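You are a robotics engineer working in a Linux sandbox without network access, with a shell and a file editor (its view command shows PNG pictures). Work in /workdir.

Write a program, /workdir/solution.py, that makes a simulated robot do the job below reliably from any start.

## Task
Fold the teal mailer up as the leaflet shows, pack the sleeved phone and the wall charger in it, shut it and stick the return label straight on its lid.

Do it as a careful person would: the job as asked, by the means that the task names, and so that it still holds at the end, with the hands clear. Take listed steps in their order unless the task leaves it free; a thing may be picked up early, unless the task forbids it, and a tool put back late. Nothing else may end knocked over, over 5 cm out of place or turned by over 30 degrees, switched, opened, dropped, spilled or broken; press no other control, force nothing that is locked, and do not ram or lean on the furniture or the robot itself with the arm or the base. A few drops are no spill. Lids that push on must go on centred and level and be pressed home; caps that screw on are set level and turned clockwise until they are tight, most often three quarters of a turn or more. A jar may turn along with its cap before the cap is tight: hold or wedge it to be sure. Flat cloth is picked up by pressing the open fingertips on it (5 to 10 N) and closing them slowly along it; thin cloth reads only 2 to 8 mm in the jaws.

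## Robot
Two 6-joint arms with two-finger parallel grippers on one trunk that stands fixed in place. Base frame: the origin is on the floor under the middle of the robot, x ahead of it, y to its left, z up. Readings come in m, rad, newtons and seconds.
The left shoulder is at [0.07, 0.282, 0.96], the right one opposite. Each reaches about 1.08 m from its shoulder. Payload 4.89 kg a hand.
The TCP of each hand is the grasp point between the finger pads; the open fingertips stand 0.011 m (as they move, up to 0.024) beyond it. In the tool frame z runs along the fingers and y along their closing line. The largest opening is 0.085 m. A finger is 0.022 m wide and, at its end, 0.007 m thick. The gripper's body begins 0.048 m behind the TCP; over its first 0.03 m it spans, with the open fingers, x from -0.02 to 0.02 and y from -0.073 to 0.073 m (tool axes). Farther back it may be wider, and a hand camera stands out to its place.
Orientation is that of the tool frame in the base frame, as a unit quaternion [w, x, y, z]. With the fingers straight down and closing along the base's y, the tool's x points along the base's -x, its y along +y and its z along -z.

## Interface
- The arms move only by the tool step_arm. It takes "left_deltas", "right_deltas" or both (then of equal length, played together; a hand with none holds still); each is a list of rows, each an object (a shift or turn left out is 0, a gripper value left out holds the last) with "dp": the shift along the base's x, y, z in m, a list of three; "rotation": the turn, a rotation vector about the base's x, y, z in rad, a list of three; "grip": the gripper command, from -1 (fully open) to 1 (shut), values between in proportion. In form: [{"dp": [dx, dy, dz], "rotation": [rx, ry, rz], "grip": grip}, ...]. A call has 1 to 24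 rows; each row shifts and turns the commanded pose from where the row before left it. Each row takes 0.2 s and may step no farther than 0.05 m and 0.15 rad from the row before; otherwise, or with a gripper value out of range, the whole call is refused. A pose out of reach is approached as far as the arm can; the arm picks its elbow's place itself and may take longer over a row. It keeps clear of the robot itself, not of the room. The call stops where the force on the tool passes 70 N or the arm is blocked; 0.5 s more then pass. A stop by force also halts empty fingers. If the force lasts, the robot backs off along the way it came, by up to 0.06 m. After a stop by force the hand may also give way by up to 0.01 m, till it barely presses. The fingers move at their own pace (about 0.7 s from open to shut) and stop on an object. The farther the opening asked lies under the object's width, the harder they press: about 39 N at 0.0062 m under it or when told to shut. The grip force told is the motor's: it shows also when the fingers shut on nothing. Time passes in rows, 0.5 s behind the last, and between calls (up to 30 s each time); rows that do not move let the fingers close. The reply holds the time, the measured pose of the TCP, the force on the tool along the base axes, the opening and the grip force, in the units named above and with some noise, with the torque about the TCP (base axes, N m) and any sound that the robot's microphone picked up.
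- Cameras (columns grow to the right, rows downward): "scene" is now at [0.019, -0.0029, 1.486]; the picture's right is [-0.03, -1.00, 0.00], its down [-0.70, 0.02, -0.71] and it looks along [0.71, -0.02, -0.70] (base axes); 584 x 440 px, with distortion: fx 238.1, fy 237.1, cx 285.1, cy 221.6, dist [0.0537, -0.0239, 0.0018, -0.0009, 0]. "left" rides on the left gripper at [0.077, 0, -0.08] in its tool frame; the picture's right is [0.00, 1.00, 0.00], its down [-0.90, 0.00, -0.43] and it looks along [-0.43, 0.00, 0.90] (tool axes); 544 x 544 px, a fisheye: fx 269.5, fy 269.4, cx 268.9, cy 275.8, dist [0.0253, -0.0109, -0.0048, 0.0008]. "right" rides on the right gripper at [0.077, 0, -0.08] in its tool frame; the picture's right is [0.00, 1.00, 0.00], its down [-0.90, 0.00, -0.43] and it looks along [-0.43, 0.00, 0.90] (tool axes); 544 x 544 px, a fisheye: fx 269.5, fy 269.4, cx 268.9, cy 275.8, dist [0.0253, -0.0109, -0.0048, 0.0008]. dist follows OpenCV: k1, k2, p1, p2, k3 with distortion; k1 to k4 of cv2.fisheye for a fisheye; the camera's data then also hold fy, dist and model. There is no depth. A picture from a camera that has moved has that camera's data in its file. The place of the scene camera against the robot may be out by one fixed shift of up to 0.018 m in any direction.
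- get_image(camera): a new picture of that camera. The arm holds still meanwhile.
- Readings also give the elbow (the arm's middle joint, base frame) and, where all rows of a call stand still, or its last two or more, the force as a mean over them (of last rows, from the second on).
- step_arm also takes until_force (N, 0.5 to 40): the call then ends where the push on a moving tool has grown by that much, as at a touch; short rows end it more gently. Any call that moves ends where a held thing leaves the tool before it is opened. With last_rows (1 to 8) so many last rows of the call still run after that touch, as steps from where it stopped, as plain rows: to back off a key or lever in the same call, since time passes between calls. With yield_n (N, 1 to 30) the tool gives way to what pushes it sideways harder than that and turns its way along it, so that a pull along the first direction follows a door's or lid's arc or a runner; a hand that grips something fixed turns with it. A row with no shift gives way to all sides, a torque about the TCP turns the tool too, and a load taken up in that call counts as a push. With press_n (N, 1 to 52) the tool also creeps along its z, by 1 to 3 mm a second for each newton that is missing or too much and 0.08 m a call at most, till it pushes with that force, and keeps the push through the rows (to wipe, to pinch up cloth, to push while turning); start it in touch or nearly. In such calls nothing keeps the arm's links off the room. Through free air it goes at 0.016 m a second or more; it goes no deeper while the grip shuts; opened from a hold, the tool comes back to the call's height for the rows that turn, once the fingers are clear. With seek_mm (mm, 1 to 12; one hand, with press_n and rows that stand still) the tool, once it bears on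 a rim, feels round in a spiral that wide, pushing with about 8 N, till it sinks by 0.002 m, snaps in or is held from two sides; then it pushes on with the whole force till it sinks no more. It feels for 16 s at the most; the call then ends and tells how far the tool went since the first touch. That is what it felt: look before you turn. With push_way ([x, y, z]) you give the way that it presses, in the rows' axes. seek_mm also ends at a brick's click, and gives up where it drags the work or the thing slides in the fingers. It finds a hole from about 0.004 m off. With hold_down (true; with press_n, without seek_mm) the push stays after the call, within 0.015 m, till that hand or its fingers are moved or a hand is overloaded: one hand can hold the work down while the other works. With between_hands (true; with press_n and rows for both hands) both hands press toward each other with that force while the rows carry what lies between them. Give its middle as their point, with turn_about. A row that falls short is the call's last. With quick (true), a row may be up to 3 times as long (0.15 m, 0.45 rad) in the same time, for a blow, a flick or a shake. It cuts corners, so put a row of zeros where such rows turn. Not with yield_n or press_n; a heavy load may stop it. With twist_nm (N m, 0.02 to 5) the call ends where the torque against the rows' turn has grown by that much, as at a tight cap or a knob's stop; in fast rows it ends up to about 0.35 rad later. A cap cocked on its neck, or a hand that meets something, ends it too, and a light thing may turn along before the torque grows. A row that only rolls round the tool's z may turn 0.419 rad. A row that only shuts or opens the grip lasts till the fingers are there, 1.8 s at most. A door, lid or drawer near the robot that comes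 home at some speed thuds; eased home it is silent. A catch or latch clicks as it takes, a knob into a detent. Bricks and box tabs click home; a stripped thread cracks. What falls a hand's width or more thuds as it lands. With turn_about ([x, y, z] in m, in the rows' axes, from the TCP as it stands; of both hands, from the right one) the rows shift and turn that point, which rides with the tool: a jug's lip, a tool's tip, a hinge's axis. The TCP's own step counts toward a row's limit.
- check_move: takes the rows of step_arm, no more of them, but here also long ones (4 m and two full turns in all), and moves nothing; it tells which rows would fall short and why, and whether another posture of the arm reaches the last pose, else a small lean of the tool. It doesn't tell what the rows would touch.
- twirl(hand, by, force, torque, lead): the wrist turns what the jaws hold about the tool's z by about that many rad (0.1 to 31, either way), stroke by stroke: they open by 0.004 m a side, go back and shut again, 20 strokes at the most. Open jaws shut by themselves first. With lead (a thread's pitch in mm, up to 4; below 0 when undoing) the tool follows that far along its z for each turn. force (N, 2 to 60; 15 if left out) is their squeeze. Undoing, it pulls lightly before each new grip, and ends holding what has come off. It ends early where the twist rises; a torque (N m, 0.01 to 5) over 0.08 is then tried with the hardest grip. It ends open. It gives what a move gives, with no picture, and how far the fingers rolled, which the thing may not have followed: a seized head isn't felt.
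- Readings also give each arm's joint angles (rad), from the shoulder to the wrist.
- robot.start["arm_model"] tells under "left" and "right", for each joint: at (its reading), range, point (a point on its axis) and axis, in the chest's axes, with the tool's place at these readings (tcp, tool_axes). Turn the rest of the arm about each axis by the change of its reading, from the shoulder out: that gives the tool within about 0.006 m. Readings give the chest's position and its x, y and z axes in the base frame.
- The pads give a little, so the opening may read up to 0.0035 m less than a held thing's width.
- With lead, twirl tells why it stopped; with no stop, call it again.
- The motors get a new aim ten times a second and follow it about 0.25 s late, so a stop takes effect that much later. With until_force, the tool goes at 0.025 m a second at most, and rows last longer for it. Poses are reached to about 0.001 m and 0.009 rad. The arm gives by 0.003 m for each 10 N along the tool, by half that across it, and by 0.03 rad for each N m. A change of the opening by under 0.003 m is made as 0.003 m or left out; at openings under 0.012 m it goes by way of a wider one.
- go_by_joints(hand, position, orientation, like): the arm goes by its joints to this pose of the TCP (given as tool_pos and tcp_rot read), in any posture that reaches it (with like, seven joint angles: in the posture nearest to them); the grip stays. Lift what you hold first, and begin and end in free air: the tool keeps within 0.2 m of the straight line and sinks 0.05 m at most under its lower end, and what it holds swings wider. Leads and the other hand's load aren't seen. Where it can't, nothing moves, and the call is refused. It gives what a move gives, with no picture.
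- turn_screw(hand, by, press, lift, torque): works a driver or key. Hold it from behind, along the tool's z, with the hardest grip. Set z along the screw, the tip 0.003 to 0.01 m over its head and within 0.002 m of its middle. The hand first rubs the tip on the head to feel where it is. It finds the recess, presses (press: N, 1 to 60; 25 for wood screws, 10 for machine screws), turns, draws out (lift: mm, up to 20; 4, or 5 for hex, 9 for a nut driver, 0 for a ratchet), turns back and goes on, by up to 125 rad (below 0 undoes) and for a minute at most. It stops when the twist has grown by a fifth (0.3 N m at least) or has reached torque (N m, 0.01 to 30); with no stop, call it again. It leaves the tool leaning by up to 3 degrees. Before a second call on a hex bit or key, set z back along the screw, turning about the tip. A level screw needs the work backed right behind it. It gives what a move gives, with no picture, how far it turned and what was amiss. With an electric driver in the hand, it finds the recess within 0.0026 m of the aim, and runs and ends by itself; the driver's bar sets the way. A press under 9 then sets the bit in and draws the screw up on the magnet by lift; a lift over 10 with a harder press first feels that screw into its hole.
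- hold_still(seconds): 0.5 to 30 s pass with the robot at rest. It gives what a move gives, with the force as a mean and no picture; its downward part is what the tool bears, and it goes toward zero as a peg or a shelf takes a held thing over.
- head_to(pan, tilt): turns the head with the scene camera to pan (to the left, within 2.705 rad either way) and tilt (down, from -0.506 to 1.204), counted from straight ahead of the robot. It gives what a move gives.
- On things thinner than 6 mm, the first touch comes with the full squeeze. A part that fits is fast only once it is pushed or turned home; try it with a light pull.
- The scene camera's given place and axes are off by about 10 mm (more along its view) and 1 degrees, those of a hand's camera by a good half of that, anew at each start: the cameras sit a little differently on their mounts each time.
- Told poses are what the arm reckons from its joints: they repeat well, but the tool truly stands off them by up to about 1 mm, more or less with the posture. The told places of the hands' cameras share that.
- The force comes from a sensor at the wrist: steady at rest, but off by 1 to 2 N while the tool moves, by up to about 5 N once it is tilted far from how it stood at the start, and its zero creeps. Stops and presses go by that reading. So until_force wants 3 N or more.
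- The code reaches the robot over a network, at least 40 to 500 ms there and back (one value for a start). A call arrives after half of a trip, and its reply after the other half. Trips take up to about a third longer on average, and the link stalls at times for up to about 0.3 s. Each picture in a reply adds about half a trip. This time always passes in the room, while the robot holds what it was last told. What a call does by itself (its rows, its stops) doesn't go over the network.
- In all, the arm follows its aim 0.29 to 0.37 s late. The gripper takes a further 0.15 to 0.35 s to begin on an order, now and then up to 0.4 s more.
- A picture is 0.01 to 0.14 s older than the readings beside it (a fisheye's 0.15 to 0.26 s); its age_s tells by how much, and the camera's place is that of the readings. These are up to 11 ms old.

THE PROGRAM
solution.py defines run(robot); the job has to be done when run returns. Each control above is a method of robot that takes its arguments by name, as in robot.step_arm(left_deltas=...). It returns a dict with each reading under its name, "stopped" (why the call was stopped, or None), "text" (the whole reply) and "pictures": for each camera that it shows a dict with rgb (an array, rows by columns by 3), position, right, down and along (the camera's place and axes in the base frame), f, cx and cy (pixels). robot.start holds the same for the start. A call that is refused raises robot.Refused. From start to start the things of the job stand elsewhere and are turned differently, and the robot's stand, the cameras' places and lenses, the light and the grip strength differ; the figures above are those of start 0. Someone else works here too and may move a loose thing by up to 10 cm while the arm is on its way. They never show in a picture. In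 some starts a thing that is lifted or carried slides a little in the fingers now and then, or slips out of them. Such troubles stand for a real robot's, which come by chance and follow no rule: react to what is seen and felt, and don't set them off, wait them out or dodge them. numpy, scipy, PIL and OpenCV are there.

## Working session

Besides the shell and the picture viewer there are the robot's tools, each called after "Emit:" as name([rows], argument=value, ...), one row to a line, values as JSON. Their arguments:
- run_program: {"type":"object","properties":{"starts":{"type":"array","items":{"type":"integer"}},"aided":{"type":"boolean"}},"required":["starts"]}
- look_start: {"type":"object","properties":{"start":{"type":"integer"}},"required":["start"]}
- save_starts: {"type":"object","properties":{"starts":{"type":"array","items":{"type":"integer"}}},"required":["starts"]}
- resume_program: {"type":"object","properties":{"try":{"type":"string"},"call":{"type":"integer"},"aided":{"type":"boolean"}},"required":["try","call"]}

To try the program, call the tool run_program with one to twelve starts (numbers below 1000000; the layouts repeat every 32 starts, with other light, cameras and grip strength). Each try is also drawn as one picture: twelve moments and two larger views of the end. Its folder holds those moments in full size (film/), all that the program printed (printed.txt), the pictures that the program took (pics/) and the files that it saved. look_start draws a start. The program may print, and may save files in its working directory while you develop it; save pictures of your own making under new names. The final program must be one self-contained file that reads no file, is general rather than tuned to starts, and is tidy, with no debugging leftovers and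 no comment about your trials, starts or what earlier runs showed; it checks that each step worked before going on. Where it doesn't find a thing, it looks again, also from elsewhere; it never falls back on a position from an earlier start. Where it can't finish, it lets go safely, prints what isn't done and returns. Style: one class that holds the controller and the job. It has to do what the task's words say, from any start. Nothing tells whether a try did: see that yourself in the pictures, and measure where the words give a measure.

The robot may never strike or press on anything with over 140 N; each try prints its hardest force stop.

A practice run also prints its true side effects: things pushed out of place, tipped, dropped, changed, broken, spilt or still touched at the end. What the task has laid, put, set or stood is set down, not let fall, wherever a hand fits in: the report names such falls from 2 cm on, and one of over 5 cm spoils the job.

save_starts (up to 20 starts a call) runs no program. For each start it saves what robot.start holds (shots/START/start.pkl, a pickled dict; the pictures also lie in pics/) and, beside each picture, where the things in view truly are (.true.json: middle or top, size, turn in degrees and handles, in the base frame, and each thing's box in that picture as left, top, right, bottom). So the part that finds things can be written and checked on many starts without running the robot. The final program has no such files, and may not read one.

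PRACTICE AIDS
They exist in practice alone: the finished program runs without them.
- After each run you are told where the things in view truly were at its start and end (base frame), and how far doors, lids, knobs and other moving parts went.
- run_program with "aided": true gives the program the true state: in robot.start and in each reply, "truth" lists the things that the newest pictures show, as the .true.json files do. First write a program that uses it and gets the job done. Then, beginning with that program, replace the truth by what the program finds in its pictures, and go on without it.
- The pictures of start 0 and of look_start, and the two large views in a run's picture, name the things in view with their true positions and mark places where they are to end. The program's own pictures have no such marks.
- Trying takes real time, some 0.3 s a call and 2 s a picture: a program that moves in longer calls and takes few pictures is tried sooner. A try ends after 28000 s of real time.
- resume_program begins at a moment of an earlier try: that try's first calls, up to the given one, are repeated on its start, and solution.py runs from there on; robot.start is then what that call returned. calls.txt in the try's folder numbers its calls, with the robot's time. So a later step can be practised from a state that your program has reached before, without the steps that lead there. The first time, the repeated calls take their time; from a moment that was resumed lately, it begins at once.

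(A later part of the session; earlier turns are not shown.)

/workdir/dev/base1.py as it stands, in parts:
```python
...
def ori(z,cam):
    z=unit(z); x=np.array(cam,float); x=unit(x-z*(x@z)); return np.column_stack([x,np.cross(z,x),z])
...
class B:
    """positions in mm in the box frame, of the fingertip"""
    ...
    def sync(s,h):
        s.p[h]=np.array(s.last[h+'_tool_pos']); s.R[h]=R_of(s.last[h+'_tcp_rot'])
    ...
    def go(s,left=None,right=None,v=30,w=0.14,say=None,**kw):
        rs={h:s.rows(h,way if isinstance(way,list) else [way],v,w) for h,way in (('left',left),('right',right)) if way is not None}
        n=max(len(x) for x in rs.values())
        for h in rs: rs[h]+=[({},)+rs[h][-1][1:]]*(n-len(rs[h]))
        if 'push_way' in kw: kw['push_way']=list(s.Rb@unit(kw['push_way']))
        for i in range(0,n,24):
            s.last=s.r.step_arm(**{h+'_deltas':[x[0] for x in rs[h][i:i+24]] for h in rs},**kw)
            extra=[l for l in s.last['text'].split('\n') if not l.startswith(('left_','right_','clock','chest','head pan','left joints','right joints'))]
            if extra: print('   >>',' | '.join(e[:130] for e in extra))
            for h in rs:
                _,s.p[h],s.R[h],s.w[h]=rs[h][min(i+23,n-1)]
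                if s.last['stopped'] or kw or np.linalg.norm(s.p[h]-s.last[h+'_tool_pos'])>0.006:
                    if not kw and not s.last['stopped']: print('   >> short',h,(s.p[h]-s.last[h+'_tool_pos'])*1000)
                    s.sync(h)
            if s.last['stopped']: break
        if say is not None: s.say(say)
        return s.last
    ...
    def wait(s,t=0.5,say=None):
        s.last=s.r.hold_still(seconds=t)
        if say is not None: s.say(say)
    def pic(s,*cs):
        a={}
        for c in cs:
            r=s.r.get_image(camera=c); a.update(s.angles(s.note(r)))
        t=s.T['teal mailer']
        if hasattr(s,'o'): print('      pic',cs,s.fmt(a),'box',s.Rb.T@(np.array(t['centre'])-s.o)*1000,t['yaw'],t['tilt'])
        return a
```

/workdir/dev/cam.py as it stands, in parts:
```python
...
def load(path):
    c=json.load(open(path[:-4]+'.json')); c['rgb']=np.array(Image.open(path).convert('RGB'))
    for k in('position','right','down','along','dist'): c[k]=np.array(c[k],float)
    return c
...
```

Emit:
resume_program(try="019_start0", call=25, aided=true)

```text
start 0: the program ran to its end; ended at 73 s after 11 calls; force stops 0; side effects: rp box is still touched; picture: runs/020_start0/film.png
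truly, at the start (base frame, m): teal mailer middle [0.759, -0.109, 0.741], turned -109.0 degrees; sleeved phone middle [0.713, 0.157, 0.748], turned 75.0 degrees; teal mailer inside top [0.763, -0.111, 0.743], turned -109.0 degrees; wall charger middle [0.907, 0.265, 0.751], turned -97.0 degrees; return label middle [0.878, 0.15, 0.793], turned -120.0 degrees; teal mailer right front ear middle [0.648, -0.186, 0.741], turned to -0.0 degrees (shut 90.0, open 0.0); teal mailer right inner wall middle [0.701, -0.281, 0.741], turned to 0.0 degrees (shut 90.0, open 0.0); teal mailer right wall top middle [0.711, -0.251, 0.741], turned to 0.0 degrees (shut 90.0, open 0.0); teal mailer right outer wall middle [0.721, -0.221, 0.741], turned to -0.0 degrees (shut 90.0, open 0.0); orange silicone pad middle [0.707, 0.423, 0.753], turned -90.0 degrees; teal mailer right back ear middle [0.8, -0.237, 0.741], turned to 0.0 degrees (shut 90.0, open 0.0); teal mailer front wall middle [0.682, -0.083, 0.741], turned to 0.0 degrees (shut 90.0, open 0.0); pressure plate middle [0.795, 0.423, 0.755], turned -90.0 degrees; grey press parts mat middle [0.811, 0.423, 0.745], turned -90.0 degrees; brass thumb nut middle [0.717, 0.524, 0.748], turned -90.0 degrees; teal mailer back wall middle [0.836, -0.135, 0.741], turned to -0.0 degrees (shut 90.0, open 0.0)
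truly, at the end (base frame, m): teal mailer middle [0.775, -0.118, 0.741], turned -82.0 degrees; sleeved phone middle [0.695, 0.163, 0.748], turned 54.0 degrees; teal mailer inside top [0.779, -0.118, 0.743], turned -82.0 degrees; wall charger middle [0.907, 0.265, 0.751], turned -97.0 degrees; return label middle [0.878, 0.15, 0.793], turned -120.0 degrees; teal mailer front wall middle [0.701, -0.128, 0.76], turned to 40.7 degrees (shut 90.0, open 0.0); teal mailer left outer wall middle [0.759, -0.002, 0.742], turned to 0.1 degrees (shut 90.0, open 0.0); teal mailer left front ear middle [0.688, -0.021, 0.76], turned to 0.0 degrees (shut 90.0, open 0.0); teal mailer back wall middle [0.856, -0.107, 0.742], turned to 0.0 degrees (shut 90.0, open 0.0); teal mailer left wall top middle [0.755, 0.03, 0.742], turned to 0.1 degrees (shut 90.0, open 0.0); teal mailer left back ear middle [0.84, -0.001, 0.742], turned to 0.1 degrees (shut 90.0, open 0.0); teal mailer left inner wall middle [0.751, 0.062, 0.742], turned to 0.1 degrees (shut 90.0, open 0.0); teal mailer right front ear middle [0.716, -0.235, 0.76], turned to 0.0 degrees (shut 90.0, open 0.0); teal mailer right outer wall middle [0.79, -0.235, 0.742], turned to 0.2 degrees (shut 90.0, open 0.0); teal mailer right back ear middle [0.868, -0.215, 0.742], turned to 0.1 degrees (shut 90.0, open 0.0); teal mailer lid middle [0.935, -0.097, 0.742], turned to -0.0 degrees (shut 90.0, open 0.0)
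truly, parts that move: teal mailer right front ear turns from 90 (shut) to 0 (open) degrees: -0 at the start, -0 to -0 on the way, 0 at the end; teal mailer right inner wall turns from 90 (shut) to 0 (open) degrees: 0 at the start, 0 to 0 on the way, -0 at the end; teal mailer right wall top turns from 90 (shut) to 0 (open) degrees: 0 at the start, 0 to 0 on the way, 0 at the end; teal mailer right outer wall turns from 90 (shut) to 0 (open) degrees: -0 at the start, -0 to 0.2 on the way, 0.2 at the end; teal mailer right back ear turns from 90 (shut) to 0 (open) degrees: 0 at the start, 0 to 0.1 on the way, 0.1 at the end; teal mailer front wall turns from 90 (shut) to 0 (open) degrees: 0 at the start, 0 to 94.9 on the way, 40.7 at the end; teal mailer back wall turns from 90 (shut) to 0 (open) degrees: -0 at the start, -0 to -0 on the way, 0 at the end; teal mailer left outer wall turns from 90 (shut) to 0 (open) degrees: 0.1 at the start, 0 to 0.1 on the way, 0.1 at the end
   >> short left [  4.1  -0.1 -11.1]
  49.0 in l:[-27.6  33.6   7.1] F[ -5.6 -16.9  50.6] w0.0 r:[ 47.4 -69.4  46.5] F[-0.6  0.4 -0.7] w0.0 F=52.0
  52.3 t90 l:[-27.5  33.7   7.1] F[ -5.6 -17.   51.1] w0.0 r:[ 19.8 -61.7  47.1] F[-0.7  0.8 -1.1] w0.0 F=52.0
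   >> short right [ 3.  -1.2 -6.7]
  54.1 t120 l:[-27.6  34.8   7.3] F[ -5.3 -12.9  49.8] w0.0 r:[ 19.1 -36.1  49.1] F[ 0.7 -8.6 11.6] w0.0 F=57.2
   >> short right [-2.6  1.2  6.3]
  56.5 free l:[-27.6  34.8   7.3] F[ -5.1 -13.9  50.6] w0.0 r:[ 20.9 -85.7  24.9] F[-0.8  1.  -0.3] w0.0 F=45.5
   >> short right [  8.4  -1.8 -17.7]
  59.2 t135 l:[-27.9  36.2   7.3] F[-4.1 -6.5 46.8] w0.0 r:[ 19.3 -30.5  52.9] F[  4.1 -26.5  36.9] w0.0 F=57.2
   >> short right [-8.6  1.5 18. ]
  61.8 free l:[-30.2  41.2   7.5] F[-7.8  3.9 46.4] w0.0 r:[ 20.5 -73.6  19.1] F[-0.2  1.2  0. ] w0.0 F=40.8
   >> short right [ 11.   -1.3 -16.6]
  64.5 t148 l:[-30.2  41.4   7.6] F[-7.4  7.9 43.2] w0.0 r:[ 20.2 -27.8  46.1] F[  7.1 -35.   37.2] w0.0 F=47.3
   >> short right [-11.5   1.4  16.9]
  67.3 free l:[-32.5  44.6   7.2] F[-11.7  12.7  44.6] w0.0 r:[ 19.8 -63.   25.1] F[-0.6  1.  -0.4] w0.0 F=40.7
  72.9 rest l:[-32.2  44.4   7.2] F[-11.3  12.1  44.6] w0.0 r:[ 19.8 -63.   25.1] F[-0.6  0.9 -0.4] w0.0 F=40.7
      pic ('right', 'left') F=40.7 box [-6.5 69.7  1. ] -82.0 0
```

```bash
cd /workdir; python3 - <<'EOF'
s=open('dev/base1.py').read()
s=s.replace("""                if s.last['stopped'] or kw or np.linalg.norm(s.p[h]-s.last[h+'_tool_pos'])>0.006:
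                    if not kw and not s.last['stopped']: print('   >> short',h,(s.p[h]-s.last[h+'_tool_pos'])*1000)
                    s.sync(h)""","""                free=np.linalg.norm(s.last[h+'_contact_force'])<2.5; err=s.p[h]-s.last[h+'_tool_pos']
                if s.last['stopped'] or kw or 'out of reach' in s.last['text'] or (free and np.linalg.norm(err)>0.004):
                    if not kw and not s.last['stopped']: print('   >> short',h,err*1000)
                    s.sync(h)""")
open('dev/base1.py','w').write(s)
EOF
cat dev/base1.py > solution.py; cat >> solution.py <<'EOF'
def run(robot):
    b=B(robot); Z=[(None,)]*2
    RL=ori([0.55,-0.2,-1],[-1,0,0]); RW=ori([0,0.75,-0.66],[0,-1,0]); X=10
    b.go(right=[((0,0,60),)],v=45)
    b.go(right=[((X+30,-135,40),RW,0),((X+30,-135,-20),)],left=[((-300,0,250),),((-200,25,200),RL,0),((-100,0,200),),((-30,30,100),RL,0),((-30,30,12),)],v=45)
    b.go(left=[((-30,30,3),),((-28,30,-8),)],right=[((X+30,-95,-20),)],v=15,say='in')
    def arc(t,r=45):
        a=np.radians(t); d=np.array([-np.cos(a),np.sin(a)]); n=np.array([-np.sin(a),-np.cos(a)])
        q=np.array([-52.5,1.5])+d*r+n*(1.5+11*abs(np.cos(np.radians(max(t,41)-41))))
        return ((X+30,q[0],q[1]),)
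    def sweep(a,c): return [arc(t) for t in np.linspace(a,c,int(abs(c-a)/12)+2)[1:]]
    b.go(right=sweep(0,90)+Z,v=12,say='t90')
    b.go(right=sweep(90,120)+Z,v=12,say='t120')
    b.go(right=sweep(120,55)+Z,v=12,say='free')
    b.go(right=sweep(55,135)+Z,v=12,say='t135')
    b.go(right=sweep(135,65)+Z,v=12,say='free')
    b.go(right=sweep(65,150)+Z,v=12,say='t150')
    b.go(right=sweep(150,75)+Z,v=12,say='free')
    b.go(left=[((-30,30,30),)],v=15)
    b.wait(5,say='rest')
    b.pic('right','left')
EOF
```

```text
(no output)
```

Emit:
resume_program(try="018_start0", call=6, aided=true)

```text
start 0: the program ran to its end; ended at 44 s after 15 calls; force stops 0; side effects: none; picture: runs/021_start0/film.png
truly, at the start (base frame, m): teal mailer middle [0.759, -0.109, 0.741], turned -109.0 degrees; sleeved phone middle [0.713, 0.157, 0.748], turned 75.0 degrees; teal mailer inside top [0.763, -0.111, 0.743], turned -109.0 degrees; wall charger middle [0.907, 0.265, 0.751], turned -97.0 degrees; return label middle [0.878, 0.15, 0.793], turned -120.0 degrees; teal mailer right front ear middle [0.648, -0.186, 0.741], turned to -0.0 degrees (shut 90.0, open 0.0); teal mailer right inner wall middle [0.701, -0.281, 0.741], turned to 0.0 degrees (shut 90.0, open 0.0); teal mailer right wall top middle [0.711, -0.251, 0.741], turned to 0.0 degrees (shut 90.0, open 0.0); teal mailer right outer wall middle [0.721, -0.221, 0.741], turned to -0.0 degrees (shut 90.0, open 0.0); orange silicone pad middle [0.707, 0.423, 0.753], turned -90.0 degrees; teal mailer right back ear middle [0.8, -0.237, 0.741], turned to 0.0 degrees (shut 90.0, open 0.0); teal mailer front wall middle [0.682, -0.083, 0.741], turned to 0.0 degrees (shut 90.0, open 0.0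); pressure plate middle [0.795, 0.423, 0.755], turned -90.0 degrees; grey press parts mat middle [0.811, 0.423, 0.745], turned -90.0 degrees; brass thumb nut middle [0.717, 0.524, 0.748], turned -90.0 degrees; teal mailer back wall middle [0.836, -0.135, 0.741], turned to -0.0 degrees (shut 90.0, open 0.0)
truly, at the end (base frame, m): teal mailer middle [0.702, -0.117, 0.742], turned -99.0 degrees; sleeved phone middle [0.697, 0.163, 0.748], turned 56.0 degrees; teal mailer inside top [0.706, -0.118, 0.743], turned -99.0 degrees; wall charger middle [0.907, 0.265, 0.751], turned -97.0 degrees; return label middle [0.878, 0.15, 0.793], turned -120.0 degrees; teal mailer front wall middle [0.642, -0.108, 0.769], turned to 72.9 degrees (shut 90.0, open 0.0); teal mailer back wall middle [0.783, -0.13, 0.742], turned to 0.0 degrees (shut 90.0, open 0.0); teal mailer right front ear middle [0.625, -0.214, 0.768], turned to -0.9 degrees (shut 90.0, open 0.0); teal mailer left back ear middle [0.798, -0.023, 0.742], turned to 0.0 degrees (shut 90.0, open 0.0); teal mailer left outer wall middle [0.721, -0.001, 0.742], turned to 0.0 degrees (shut 90.0, open 0.0); teal mailer left front ear middle [0.659, -0.001, 0.768], turned to -0.9 degrees (shut 90.0, open 0.0); teal mailer left wall top middle [0.726, 0.031, 0.742], turned to 0.1 degrees (shut 90.0, open 0.0); teal mailer right outer wall middle [0.684, -0.233, 0.742], turned to 0.1 degrees (shut 90.0, open 0.0); teal mailer lid middle [0.862, -0.142, 0.742], turned to -0.0 degrees (shut 90.0, open 0.0); teal mailer left lid wing middle [0.877, -0.046, 0.742], turned to 0.0 degrees (shut 90.0, open 0.0); teal mailer left inner wall middle [0.731, 0.062, 0.742], turned to 0.1 degrees (shut 90.0, open 0.0)
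truly, parts that move: teal mailer right front ear turns from 90 (shut) to 0 (open) degrees: -0 at the start, -6.4 to -0 on the way, -0.9 at the end; teal mailer right inner wall turns from 90 (shut) to 0 (open) degrees: 0 at the start, 0 to 0 on the way, 0 at the end; teal mailer right wall top turns from 90 (shut) to 0 (open) degrees: 0 at the start, 0 to 0 on the way, -0 at the end; teal mailer right outer wall turns from 90 (shut) to 0 (open) degrees: -0 at the start, -0 to 0.5 on the way, 0.1 at the end; teal mailer right back ear turns from 90 (shut) to 0 (open) degrees: 0 at the start, 0 to 0 on the way, 0 at the end; teal mailer front wall turns from 90 (shut) to 0 (open) degrees: 0 at the start, 0 to 138.1 on the way, 72.9 at the end; teal mailer back wall turns from 90 (shut) to 0 (open) degrees: -0 at the start, -0 to 0.1 on the way, 0 at the end; teal mailer left outer wall turns from 90 (shut) to 0 (open) degrees: 0.1 at the start, 0 to 0.5 on the way, 0 at the end
   >> stopped in row 2 (right hand): the held thing left the tool; the commanded pose is now the measured one
  19.2 in l:[-29.2  31.7   7.4] F[-3.4 -6.5 33.1] w0.0 r:[ 40.  -96.8 -20. ] F[-0.4 -2.7 -0.4] w0.0 F=4.7
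  22.1 t90 l:[-28.8  32.6   7.4] F[-2.6 -3.2 31.3] w0.0 r:[ 39.8 -62.4  47.2] F[-0.9 -2.7 -2.8] w0.0 F=84.6 lO=0.5 rO=0.5
  23.9 t120 l:[-28.8  32.6   7.4] F[-2.5 -3.  31.3] w0.0 r:[ 39.  -34.4  44.1] F[-2.2 -2.3 -0.4] w0.0 F=114.0 lO=0.5 rO=0.5
  27.2 free l:[-28.8  32.7   7.4] F[-2.4 -3.  31.6] w0.0 r:[ 39.  -88.9  31.6] F[-0.9  0.7 -0.6] w0.0 F=57.5 lO=0.5 rO=0.5
  29.7 t135 l:[-28.8  32.8   7.5] F[-2.2 -2.7 31.4] w0.0 r:[ 39.5 -22.9  36. ] F[-1.7 -1.2  1.3] w0.0 F=128.8 lO=0.4 rO=0.4
  32.1 free l:[-28.7  32.8   7.5] F[-2.4 -2.8 31.4] w0.0 r:[ 39.2 -82.5  37.9] F[-0.5  1.3 -0.5] w0.0 F=65.9 lO=0.4 rO=0.4
  34.8 t150 l:[-28.7  32.8   7.4] F[-1.9 -1.8 31. ] w0.0 r:[ 39.6 -18.2  31.6] F[-0.1 -5.2  6.9] w0.0 F=138.1 lFE=-6.4 rFE=-6.4
  37.4 free l:[-28.7  32.8   7.5] F[-2.1 -2.3 31.5] w0.0 r:[ 39.6 -74.8  42.2] F[-0.3  2.  -0.4] w0.0 F=72.9 lFE=-0.9 rFE=-0.9
  44.2 rest l:[-29.7  30.4  29.6] F[ 0.3 -0.4  0.1] w0.0 r:[ 39.5 -73.8  41.9] F[-0.3  1.7 -0.3] w0.0 F=72.9 lFE=-0.9 rFE=-0.9
      pic ('right', 'left') F=72.9 lFE=-0.9 rFE=-0.9 box [0.6 2.1 2. ] -99.0 0
```

```bash
cd /workdir; tail -8 runs/021_start0/calls.txt; cat dev/base1.py > solution.py; cat >> solution.py <<'EOF'
def run(robot):
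    b=B(robot); Z=[(None,)]*2; X=10
    b.go(left=[((-30,30,3),),((-28,30,-2),)],v=15,say='in')
    def arc(t,r=45):
        a=np.radians(t); d=np.array([-np.cos(a),np.sin(a)]); n=np.array([-np.sin(a),-np.cos(a)])
        q=np.array([-52.5,1.5])+d*r+n*(1.5+11*abs(np.cos(np.radians(max(t,41)-41))))
        return ((X+30,q[0],q[1]),)
    def sweep(a,c): return [arc(t) for t in np.linspace(a,c,int(abs(c-a)/14)+2)[1:]]
    for T in (0,0,3,10,25):
        b.go(right=sweep(75,138)+Z,v=14,say='t138')
        if T: b.wait(T,say='held %d'%T)
        b.go(right=sweep(138,75)+Z,v=14,say='free')
    b.go(left=[((-30,30,30),)],v=15)
    b.wait(10,say='rest')
    b.pic('right','left')
EOF
```

```text
14 29.7 s step_arm
15 32.1 s step_arm
16 34.8 s step_arm
17 37.4 s step_arm
18 38.7 s step_arm
19 44.2 s hold_still
20 44.3 s get_image
21 44.4 s get_image
```

Emit:
resume_program(try="021_start0", call=21, aided=true)

```text
start 0: the program ran to its end; ended at 119 s after 18 calls; force stops 0; side effects: none; picture: runs/022_start0/film.png
truly, at the start (base frame, m): teal mailer middle [0.759, -0.109, 0.741], turned -109.0 degrees; sleeved phone middle [0.713, 0.157, 0.748], turned 75.0 degrees; teal mailer inside top [0.763, -0.111, 0.743], turned -109.0 degrees; wall charger middle [0.907, 0.265, 0.751], turned -97.0 degrees; return label middle [0.878, 0.15, 0.793], turned -120.0 degrees; teal mailer right front ear middle [0.648, -0.186, 0.741], turned to -0.0 degrees (shut 90.0, open 0.0); teal mailer right inner wall middle [0.701, -0.281, 0.741], turned to 0.0 degrees (shut 90.0, open 0.0); teal mailer right wall top middle [0.711, -0.251, 0.741], turned to 0.0 degrees (shut 90.0, open 0.0); teal mailer right outer wall middle [0.721, -0.221, 0.741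], turned to -0.0 degrees (shut 90.0, open 0.0); orange silicone pad middle [0.707, 0.423, 0.753], turned -90.0 degrees; teal mailer right back ear middle [0.8, -0.237, 0.741], turned to 0.0 degrees (shut 90.0, open 0.0); teal mailer front wall middle [0.682, -0.083, 0.741], turned to 0.0 degrees (shut 90.0, open 0.0); pressure plate middle [0.795, 0.423, 0.755], turned -90.0 degrees; grey press parts mat middle [0.811, 0.423, 0.745], turned -90.0 degrees; brass thumb nut middle [0.717, 0.524, 0.748], turned -90.0 degrees; teal mailer back wall middle [0.836, -0.135, 0.741], turned to -0.0 degrees (shut 90.0, open 0.0)
truly, at the end (base frame, m): teal mailer middle [0.703, -0.118, 0.742], turned -99.0 degrees; sleeved phone middle [0.697, 0.163, 0.748], turned 56.0 degrees; teal mailer inside top [0.707, -0.119, 0.743], turned -99.0 degrees; wall charger middle [0.907, 0.265, 0.751], turned -97.0 degrees; return label middle [0.878, 0.15, 0.793], turned -120.0 degrees; teal mailer front wall middle [0.644, -0.109, 0.769], turned to 75.9 degrees (shut 90.0, open 0.0); teal mailer back wall middle [0.784, -0.131, 0.742], turned to 0.0 degrees (shut 90.0, open 0.0); teal mailer right front ear middle [0.628, -0.216, 0.768], turned to -0.9 degrees (shut 90.0, open 0.0); teal mailer left back ear middle [0.798, -0.024, 0.742], turned to 0.0 degrees (shut 90.0, open 0.0); teal mailer left outer wall middle [0.721, -0.002, 0.742], turned to 0.0 degrees (shut 90.0, open 0.0); teal mailer left front ear middle [0.66, -0.003, 0.768], turned to -0.9 degrees (shut 90.0, open 0.0); teal mailer left wall top middle [0.726, 0.03, 0.742], turned to 0.1 degrees (shut 90.0, open 0.0); teal mailer right outer wall middle [0.685, -0.235, 0.742], turned to 0.0 degrees (shut 90.0, open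 0.0); teal mailer lid middle [0.863, -0.143, 0.742], turned to -0.0 degrees (shut 90.0, open 0.0); teal mailer left lid wing middle [0.878, -0.046, 0.742], turned to 0.0 degrees (shut 90.0, open 0.0); teal mailer left inner wall middle [0.73, 0.061, 0.742], turned to 0.1 degrees (shut 90.0, open 0.0)
truly, parts that move: teal mailer right front ear turns from 90 (shut) to 0 (open) degrees: -0 at the start, -6.4 to -0 on the way, -0.9 at the end; teal mailer right inner wall turns from 90 (shut) to 0 (open) degrees: 0 at the start, 0 to 0 on the way, 0 at the end; teal mailer right wall top turns from 90 (shut) to 0 (open) degrees: 0 at the start, 0 to 0 on the way, -0 at the end; teal mailer right outer wall turns from 90 (shut) to 0 (open) degrees: -0 at the start, -0 to 0.5 on the way, 0 at the end; teal mailer right back ear turns from 90 (shut) to 0 (open) degrees: 0 at the start, 0 to 0 on the way, 0 at the end; teal mailer front wall turns from 90 (shut) to 0 (open) degrees: 0 at the start, 0 to 138.1 on the way, 75.9 at the end; teal mailer back wall turns from 90 (shut) to 0 (open) degrees: -0 at the start, -0 to 0.1 on the way, 0 at the end; teal mailer left outer wall turns from 90 (shut) to 0 (open) degrees: 0.1 at the start, 0 to 0.5 on the way, 0 at the end
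  45.8 in l:[-29.4  30.5   7.6] F[-3.9 -5.3 19.5] w0.0 r:[ 37.5 -77.1  42. ] F[-0.4  1.7  0.1] w0.0 F=72.9 lFE=-0.9 rFE=-0.9
  48.1 t138 l:[-29.3  30.9   7.6] F[-2.5 -3.4 19.2] w0.0 r:[ 40.1 -22.3  34.7] F[ 0.  -1.4  1.3] w0.0 F=131.9 lFE=-0.9 rFE=-0.9
  50.3 free l:[-29.2  30.9   7.6] F[-2.6 -3.5 19.3] w0.0 r:[ 39.8 -74.9  42.5] F[-1.2  1.3 -0.5] w0.0 F=73.8 lFE=-0.9 rFE=-0.9
  52.4 t138 l:[-29.2  31.    7.6] F[-2.5 -3.2 19.4] w0.0 r:[ 39.9 -22.   35.2] F[ 0.2 -1.   2. ] w0.0 F=131.7 lFE=-0.9 rFE=-0.9
  54.5 free l:[-29.2  31.    7.6] F[-2.3 -3.1 19.5] w0.0 r:[ 39.5 -74.7  42.9] F[-0.2  1.5  0.1] w0.0 F=74.4 lFE=-0.9 rFE=-0.9
  56.7 t138 l:[-29.2  31.    7.6] F[-2.3 -3.2 19.5] w0.0 r:[ 39.8 -22.4  35.1] F[-1.5 -1.2  1.9] w0.0 F=131.5 lFE=-0.9 rFE=-0.9
  60.3 held 3 l:[-29.1  31.    7.6] F[-2.  -2.8 19.5] w0.0 r:[ 39.8 -22.4  35.1] F[-1.4 -0.4  2.1] w0.0 F=131.5 lFE=-0.9 rFE=-0.9
  62.4 free l:[-29.1  31.1   7.6] F[-2.3 -3.  19.3] w0.0 r:[ 40.5 -74.9  42.8] F[-1.   1.3 -0.2] w0.0 F=75.2 lFE=-0.9 rFE=-0.9
  64.5 t138 l:[-29.1  31.1   7.6] F[-2.  -2.6 19.2] w0.0 r:[ 39.6 -22.   34.9] F[-1.5 -2.7  2.1] w0.0 F=132.0 lFE=-0.9 rFE=-0.9
  75.2 held 10 l:[-29.1  31.3   7.8] F[-1.7 -2.3 19.1] w0.0 r:[ 39.7 -21.8  34.9] F[-1.  -1.7  2.4] w0.0 F=132.0 lFE=-0.9 rFE=-0.9
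  77.3 free l:[-29.1  31.3   7.8] F[-2.  -2.2 19.3] w0.0 r:[ 40.7 -75.   42.7] F[-0.2  1.1 -0.6] w0.0 F=76.0 lFE=-0.9 rFE=-0.9
  79.5 t138 l:[-29.1  31.3   7.8] F[-1.8 -2.2 19. ] w0.0 r:[ 40.  -22.2  35. ] F[-1.7 -0.8  2.2] w0.0 F=131.7 lFE=-0.9 rFE=-0.9
 105.0 held 25 l:[-28.9  31.5   7.8] F[-1.4 -1.4 18.7] w0.0 r:[ 40.2 -22.1  35. ] F[-1.3 -0.1  2.4] w0.0 F=131.7 lFE=-0.9 rFE=-0.9
 107.2 free l:[-28.9  31.6   7.8] F[-1.3 -1.7 19. ] w0.0 r:[ 39.8 -75.2  42.7] F[-0.6  0.9 -0.4] w0.0 F=76.0 lFE=-0.9 rFE=-0.9
 119.1 rest l:[-30.6  29.8  30.2] F[0.4 0.2 0.2] w0.0 r:[ 39.8 -74.8  42.4] F[-0.7  0.8 -0.4] w0.0 F=75.9 lFE=-0.9 rFE=-0.9
      pic ('right', 'left') F=75.9 lFE=-0.9 rFE=-0.9 box [0.8 1.1 2. ] -99.0 0
```

```bash
cd /workdir
cat > dev/layouts.py <<'EOF'
import json,glob,numpy as np,pickle
def layout(k):
    T={}
    for f in glob.glob(f'/workdir/shots/{k}/pics/*.true.json'):
        d=json.load(open(f)); t=d['things'] if isinstance(d,dict) else d
        for x in t: T[x['name']]=x
    return T
if __name__=='__main__':
    import cv2
    from geo import PANELS
    ims=[]
    for k in range(32):
        T=layout(k); pad=T.get('orange silicone pad',{}).get('centre')
        if pad is None: print(k,'no pad',list(T)); pad=[0.707,0.423]
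        ex=pad[0]-0.077; ey=pad[1]-0.80
        f=lambda n:'%5.0f %5.0f %4.0f'%((T[n]['centre'][0]-ex)*1000,(T[n]['centre'][1]-ey)*1000,T[n]['yaw']) if n in T else '   ?   '
        print('%2d edge %.2f right %.3f |'%(k,ex,ey),' | '.join(f(n) for n in('teal mailer','sleeved phone','wall charger','return label')))
        im=np.full((230,300,3),255,np.uint8); P=lambda p:np.int32(np.stack([(0.75-(p[...,1]-ey))*360,(0.5-(p[...,0]-ex))*360],-1))
        cv2.rectangle(im,tuple(P(np.array([ex,ey]))),tuple(P(np.array([ex+0.435,ey+0.73]))),(200,220,240),-1)
        def put(n,polys,c):
            if n not in T: return
            a=np.radians(T[n]['yaw']);R=np.array([[np.cos(a),-np.sin(a)],[np.sin(a),np.cos(a)]])
            for q in polys: cv2.fillPoly(im,[P(np.array(q)/1000@R.T+T[n]['centre'][:2])],c)
        rect=lambda a,b:[[(-a,-b),(a,-b),(a,b),(-a,b)]]
        put('teal mailer',[p['poly'] for p in PANELS.values()],(140,140,40)); put('sleeved phone',rect(63,30),(150,100,230)); put('wall charger',rect(32,18),(0,0,0)); put('return label',rect(30,42),(0,0,255))
        cv2.line(im,tuple(P(np.array([ex-0.1,0]))),tuple(P(np.array([ex,0]))),(0,0,0),2)
        cv2.putText(im,'%d e%.2f'%(k,ex),(2,14),0,0.5,(0,0,0)); ims.append(im)
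    ims+=[ims[0]*0]*4
    cv2.imwrite('/workdir/v/a.png',np.vstack([np.hstack(ims[i:i+6]) for i in range(0,36,6)]))
EOF
cat > dev/geo.py <<'EOF'
import numpy as np
# name: parent, point on the crease, axis (positive = folding up and in), outline (mm, flat blank)
def rect(x0,x1,y0,y1): return [(x0,y0),(x1,y0),(x1,y1),(x0,y1)]
PANELS={'base':dict(parent=None,poly=rect(-88,88,-52.5,52.5))}
def add(n,parent,pt,ax,poly): PANELS[n]=dict(parent=parent,pt=pt,ax=ax,poly=poly)
add('F','base',(0,-52.5),(-1,0),rect(-84.7,84.7,-110,-52.5))
add('B','base',(0,52.5),(1,0),rect(-84.7,84.7,52.5,111))
add('Lid','B',(0,111),(1,0),rect(-77,77,111,212))
add('Tuck','Lid',(0,212),(1,0),[(-71,212),(71,212),(71,248),(67,258),(57,263),(-57,263),(-67,258),(-71,248)])
for S,s in(('l',-1),('r',1)):
    m=lambda P:[(s*x,y) for x,y in P]
    ear=[(84.7,55.5),(128,55.5),(131.5,59),(131.5,93),(110,107),(84.7,108)]
    add(S+'FE','F',(s*84.7,0),(0,-s),m([(x,-y) for x,y in ear]))
    add(S+'BE','B',(s*84.7,0),(0,-s),m(ear))
    add(S+'O','base',(s*88,0),(0,-s),m(rect(88,146.5,-52.5,52.5)))
    add(S+'T',S+'O',(s*146.5,0),(0,-s),m(rect(146.5,153,-52.5,52.5)))
    add(S+'I',S+'T',(s*153,0),(0,-s),m([(153,-49),(209,-46),(209,46),(153,49)]))
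    add(S+'W','Lid',(s*77,0),(0,-s),m([(77,113),(92,116),(108,127),(119,141),(125,155),(125,187),(77,204)]))
EOF
cd dev; python3 layouts.py
```

```text
 0 edge 0.63 right -0.377 |   129   268 -109 |    83   534   75 |   277   642  -97 |   248   527 -120
 1 edge 0.63 right -0.477 |   121   305  -53 |   130   586  169 |   247   669   -4 |   257   586 -124
 2 edge 0.58 right -0.577 |    86   304  -97 |   338   658 -174 |   284   462  -73 |   253   570 -101
 3 edge 0.63 right -0.327 |   115   338 -126 |    56   550  -85 |   348   597 -154 |   338   518 -110
 4 edge 0.58 right -0.377 |   211   251   36 |   160   607   22 |   289   485  152 |   293   623 -110
 5 edge 0.63 right -0.477 |   108   350 -103 |   173   624  -35 |   327   591 -109 |   292   487  -88
 6 edge 0.58 right -0.427 |   129   323 -120 |   155   585   82 |   244   632  -64 |   366   485 -119
 7 edge 0.58 right -0.377 |   140   294  -95 |   121   622  107 |   360   652 -149 |   299   568 -103
 8 edge 0.58 right -0.527 |   140   257  -94 |   230   592 -161 |   395   540   94 |   291   470  -62
 9 edge 0.68 right -0.477 |   110   193  -69 |    90   629  166 |   199   429  -63 |   311   603  -72
10 edge 0.58 right -0.427 |   115   290 -115 |    94   539    3 |   310   628  -31 |   197   581  -77
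11 edge 0.63 right -0.527 |   170   317   43 |   112   587 -107 |   381   530  -74 |   235   589  -61
12 edge 0.63 right -0.427 |   155   298 -107 |   124   622   70 |   246   557  -40 |   283   457 -129
13 edge 0.63 right -0.477 |   162   268  -47 |   155   549  159 |   206   666   11 |   322   576  -79
14 edge 0.63 right -0.427 |   162   250  140 |   187   617   93 |   118   489  -50 |   220   472 -105
15 edge 0.73 right -0.477 |   159   185   62 |    77   572  100 |   224   677  -15 |   196   544  -98
16 edge 0.68 right -0.477 |   132   234 -145 |   241   506 -177 |   140   665  -94 |   368   562 -121
17 edge 0.58 right -0.477 |   209   264  145 |   107   604   61 |    60   483   12 |   322   539  -84
18 edge 0.63 right -0.377 |   122   267 -109 |   266   577 -102 |   175   579   78 |   351   502  -82
19 edge 0.58 right -0.477 |   109   279 -109 |   190   609  179 |   321   416   70 |   332   525 -119
20 edge 0.68 right -0.527 |    89   276  -98 |   135   594  -31 |   309   690   -1 |   291   605  -99
21 edge 0.58 right -0.427 |   145   301  -73 |   213   629   55 |   212   506   18 |   334   537  -73
22 edge 0.63 right -0.377 |   156   311  -96 |   237   632  177 |    62   603   79 |   269   509  -78
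23 edge 0.58 right -0.477 |   165   342 -111 |   108   606 -169 |   285   640   60 |   326   524 -117
24 edge 0.63 right -0.527 |   154   266 -127 |   101   578  -61 |   350   615   26 |   261   516 -115
25 edge 0.63 right -0.327 |   129   251  -71 |   100   620 -124 |   247   555 -168 |   251   663  -94
26 edge 0.58 right -0.477 |   125   260  -84 |    96   642 -158 |   244   640  163 |   312   547 -126
27 no pad ['teal mailer', 'sleeved phone', 'teal mailer inside', 'wall charger', 'return label', 'teal mailer front wall', 'teal mailer right front ear', 'teal mailer left front ear', 'teal mailer right outer wall', 'teal mailer right wall top', 'teal mailer left outer wall', 'teal mailer right inner wall', 'teal mailer left wall top', 'teal mailer back wall', 'teal mailer right back ear', 'teal mailer left inner wall']
27 edge 0.63 right -0.377 |   119   280  -77 |    99   621  -13 |   414   603  -71 |   246   526  -62
28 edge 0.58 right -0.377 |   158   268 -112 |    96   622  -94 |   253   588   30 |   353   512 -117
29 no pad ['teal mailer', 'sleeved phone', 'teal mailer inside', 'wall charger', 'return label', 'teal mailer right front ear', 'teal mailer front wall', 'teal mailer right outer wall', 'teal mailer right wall top', 'teal mailer right inner wall', 'teal mailer left front ear', 'teal mailer right back ear', 'teal mailer back wall', 'teal mailer left outer wall', 'teal mailer left wall top', 'teal mailer left back ear']
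29 edge 0.63 right -0.377 |    94   223  -90 |    90   547   92 |    20   494  -99 |   242   608 -118
30 no pad ['teal mailer', 'sleeved phone', 'teal mailer inside', 'wall charger', 'return label', 'teal mailer front wall', 'teal mailer right front ear', 'teal mailer left front ear', 'teal mailer right outer wall', 'teal mailer right wall top', 'teal mailer left outer wall', 'teal mailer right inner wall', 'teal mailer left wall top', 'teal mailer back wall', 'teal mailer right back ear', 'teal mailer left inner wall']
30 edge 0.63 right -0.377 |   121   226  -59 |    47   557   50 |   213   575  -37 |   240   475  -98
31 edge 0.63 right -0.477 |   157   313 -105 |    52   526  -71 |    91   660    0 |   290   536  -83
```

View /workdir/v/a.png

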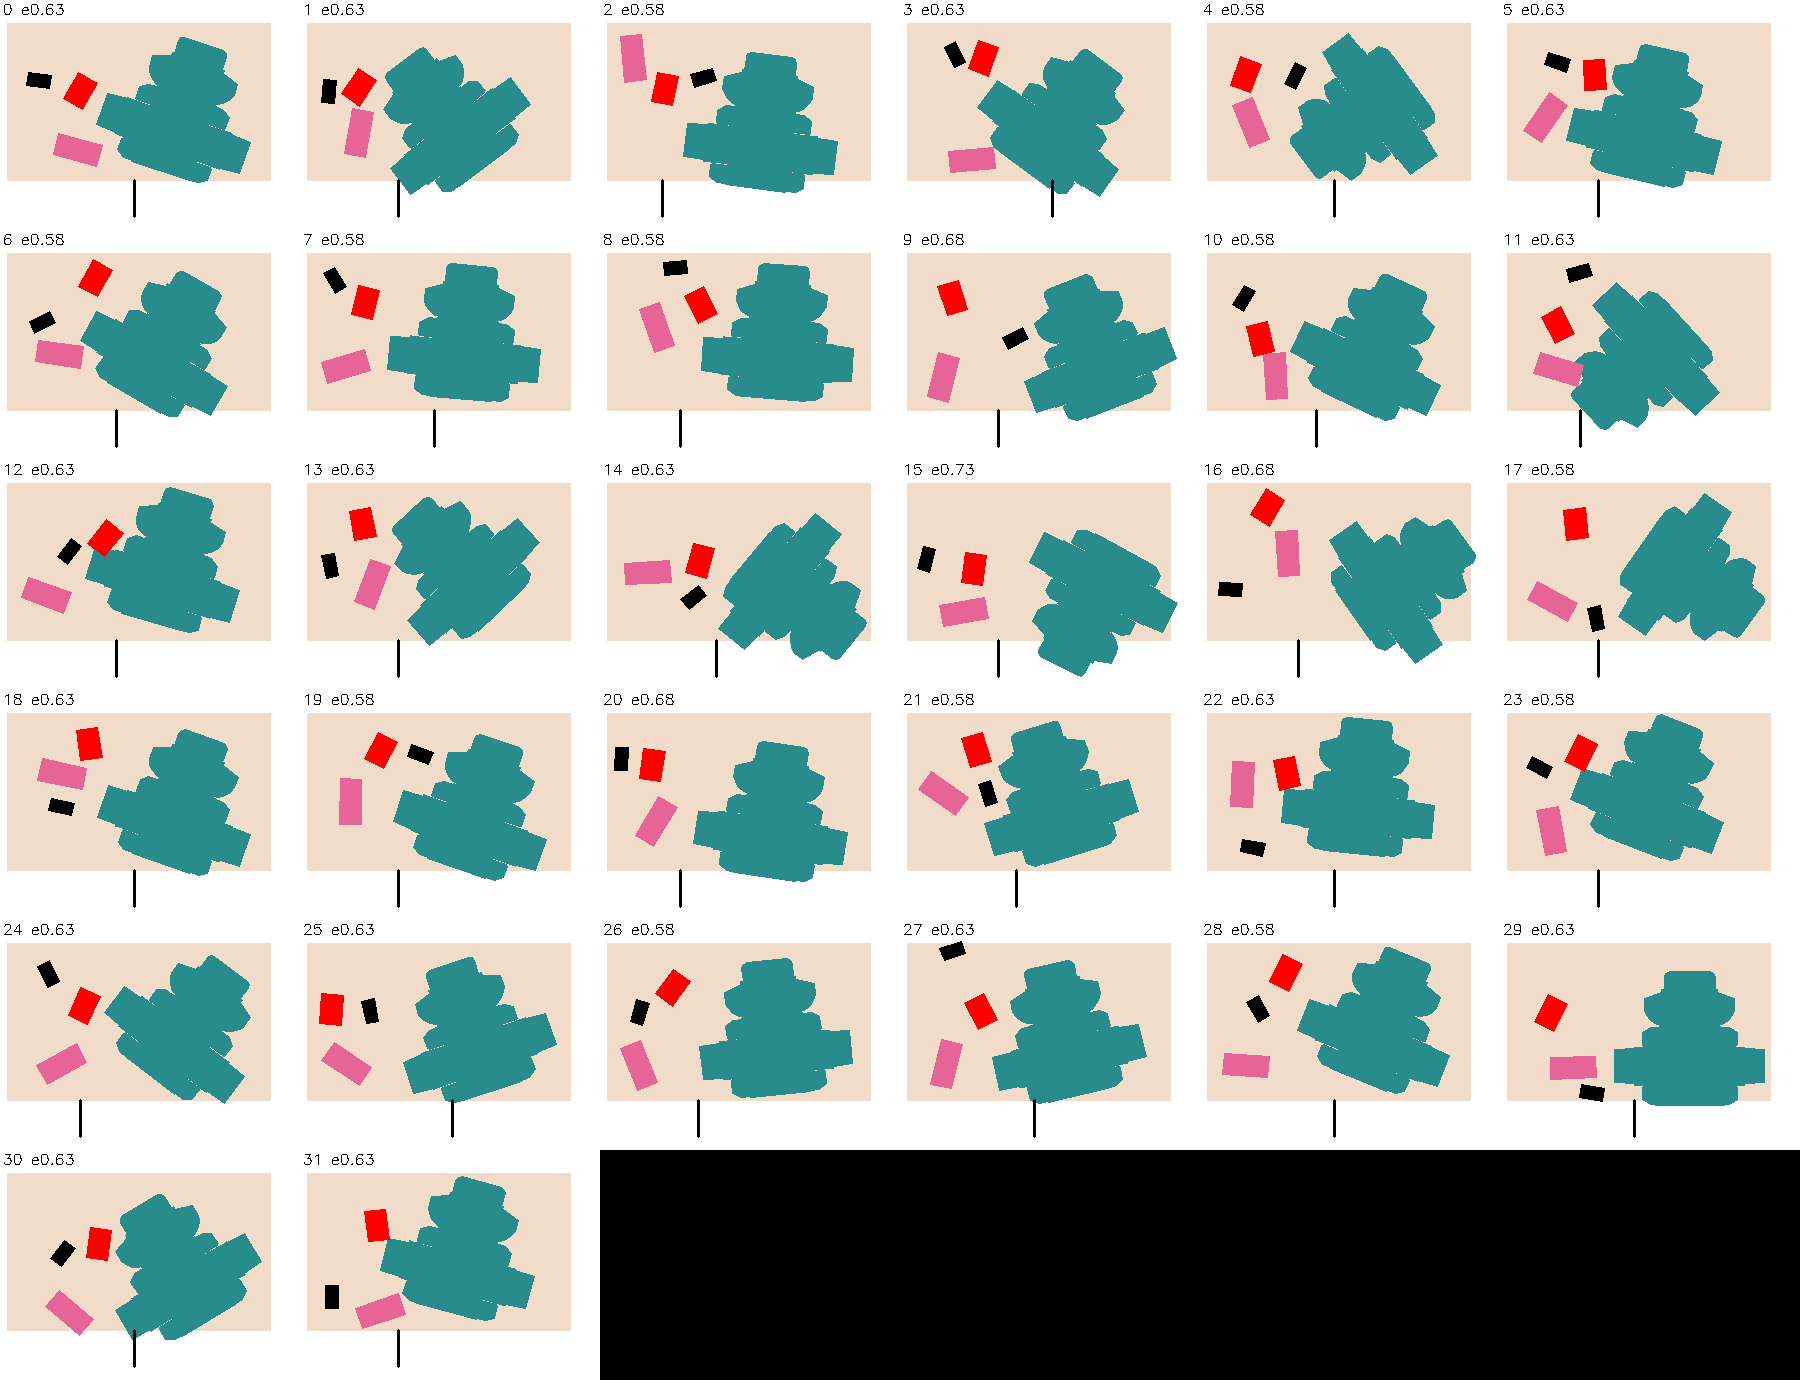

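```bash
cd /workdir
python3 - <<'EOF'
import pickle
d=pickle.load(open('/workdir/shots/0/start.pkl','rb'))
print(d.keys()); 
for k,v in d['pictures']['left'].items():
    if k!='rgb': print(k,v)
print(d['arm_model']['right'])
print(d['text'][:1500])
EOF
```

```text
dict_keys(['stopped', 'text', 'clock', 'left_tool_pos', 'left_tcp_rot', 'left_contact_force', 'left_moment', 'left_opening', 'left_finger_force', 'left_joint angles', 'left_elbow', 'right_tool_pos', 'right_tcp_rot', 'right_contact_force', 'right_moment', 'right_opening', 'right_finger_force', 'right_joint angles', 'right_elbow', 'chest position', 'chest axes', 'head pan, tilt', 'pictures', 'arm_model'])
position [0.5646 0.3274 1.1345]
right [-0.e+00  1.e+00 -5.e-04]
down [9.024e-01 3.000e-04 4.310e-01]
along [ 4.310e-01 -5.000e-04 -9.024e-01]
f 269.5
cx 268.9
cy 275.8
fy 269.4
dist [ 0.0253 -0.0109 -0.0048  0.0008]
model fisheye
age_s 0.195
{'at': [0.02932, 0.17558, 0.0, 1.6722, 1.84795, 1.5708, 0.0295], 'range': [[-2.96706, 2.96706], [-1.65806, 1.95477], [0.0, 0.0], [0.03491, 2.86234], [-1.15192, 4.76475], [-2.96706, 2.96706], [-3.05433, 3.05433]], 'point': [[0.06, -0.42, 0.0], [0.056, -0.2821, 0.0], [0.056, -0.2821, 0.0], [0.134, -0.4108, 0.4185], [0.5109, -0.3998, 0.3113], [0.5072, -0.2728, 0.3113], [0.6071, -0.2699, 0.2113]], 'axis': [[0.0, 0.0, 1.0], [-0.0293, 0.9996, 0.0], [0.0, 0.0, 0.0], [-0.0293, 0.9996, 0.0], [0.0293, -0.9996, 0.0], [-0.9996, -0.0293, -0.0002], [0.0002, 0.0, -1.0]], 'slides': [False, False, False, False, False, False, False], 'tcp': [0.6072, -0.2699, 0.0692], 'tool_axes': [[-1.0, 0.0002, -0.0002], [0.0002, 1.0, 0.0], [0.0002, 0.0, -1.0]]}
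clock: 0.0
left_tool_pos: [0.6411, 0.3261, 1.0557]
left_tcp_rot: [0.0, 0.0, 1.0, 0.0]
left_contact_force: [0.0, 0.0, 0.0]
left_moment: [0.0, 0.0, 0.0]
left_opening: 0.0851
left_finger_force: 0.0
left_joint angles: [-0.07, 0.211, 0.0, 1.56, 1.772, 1.571, -0.07]
left_elbow: [0.1489, 0.419, 1.376]
right_tool_pos: [0.6073, -0.2699, 1.0294]
right_tcp_rot: [0.0, 0.0, 1.0, 0.0]
right_contact_force: [0.0, 0.0, 0.0]
right_moment: [0.0, 0.0, 0.0]
right_opening: 0.0851
right_finger_force: 0.1
right_joint angles: [0.03, 0.176, 0.0, 1.672, 1.848, 1.571, 0.03]
right_elbow: [0.134, -0.4109, 1.3779]
chest position: [0.0001, -0.0001, 0.96]
chest axes: [[1.0, 0.0, 0.0], [0.0, 1.0, 0.0], [0.0, 0.0, 1.0]]
head pan, tilt: [-0.028, 0.782]
```

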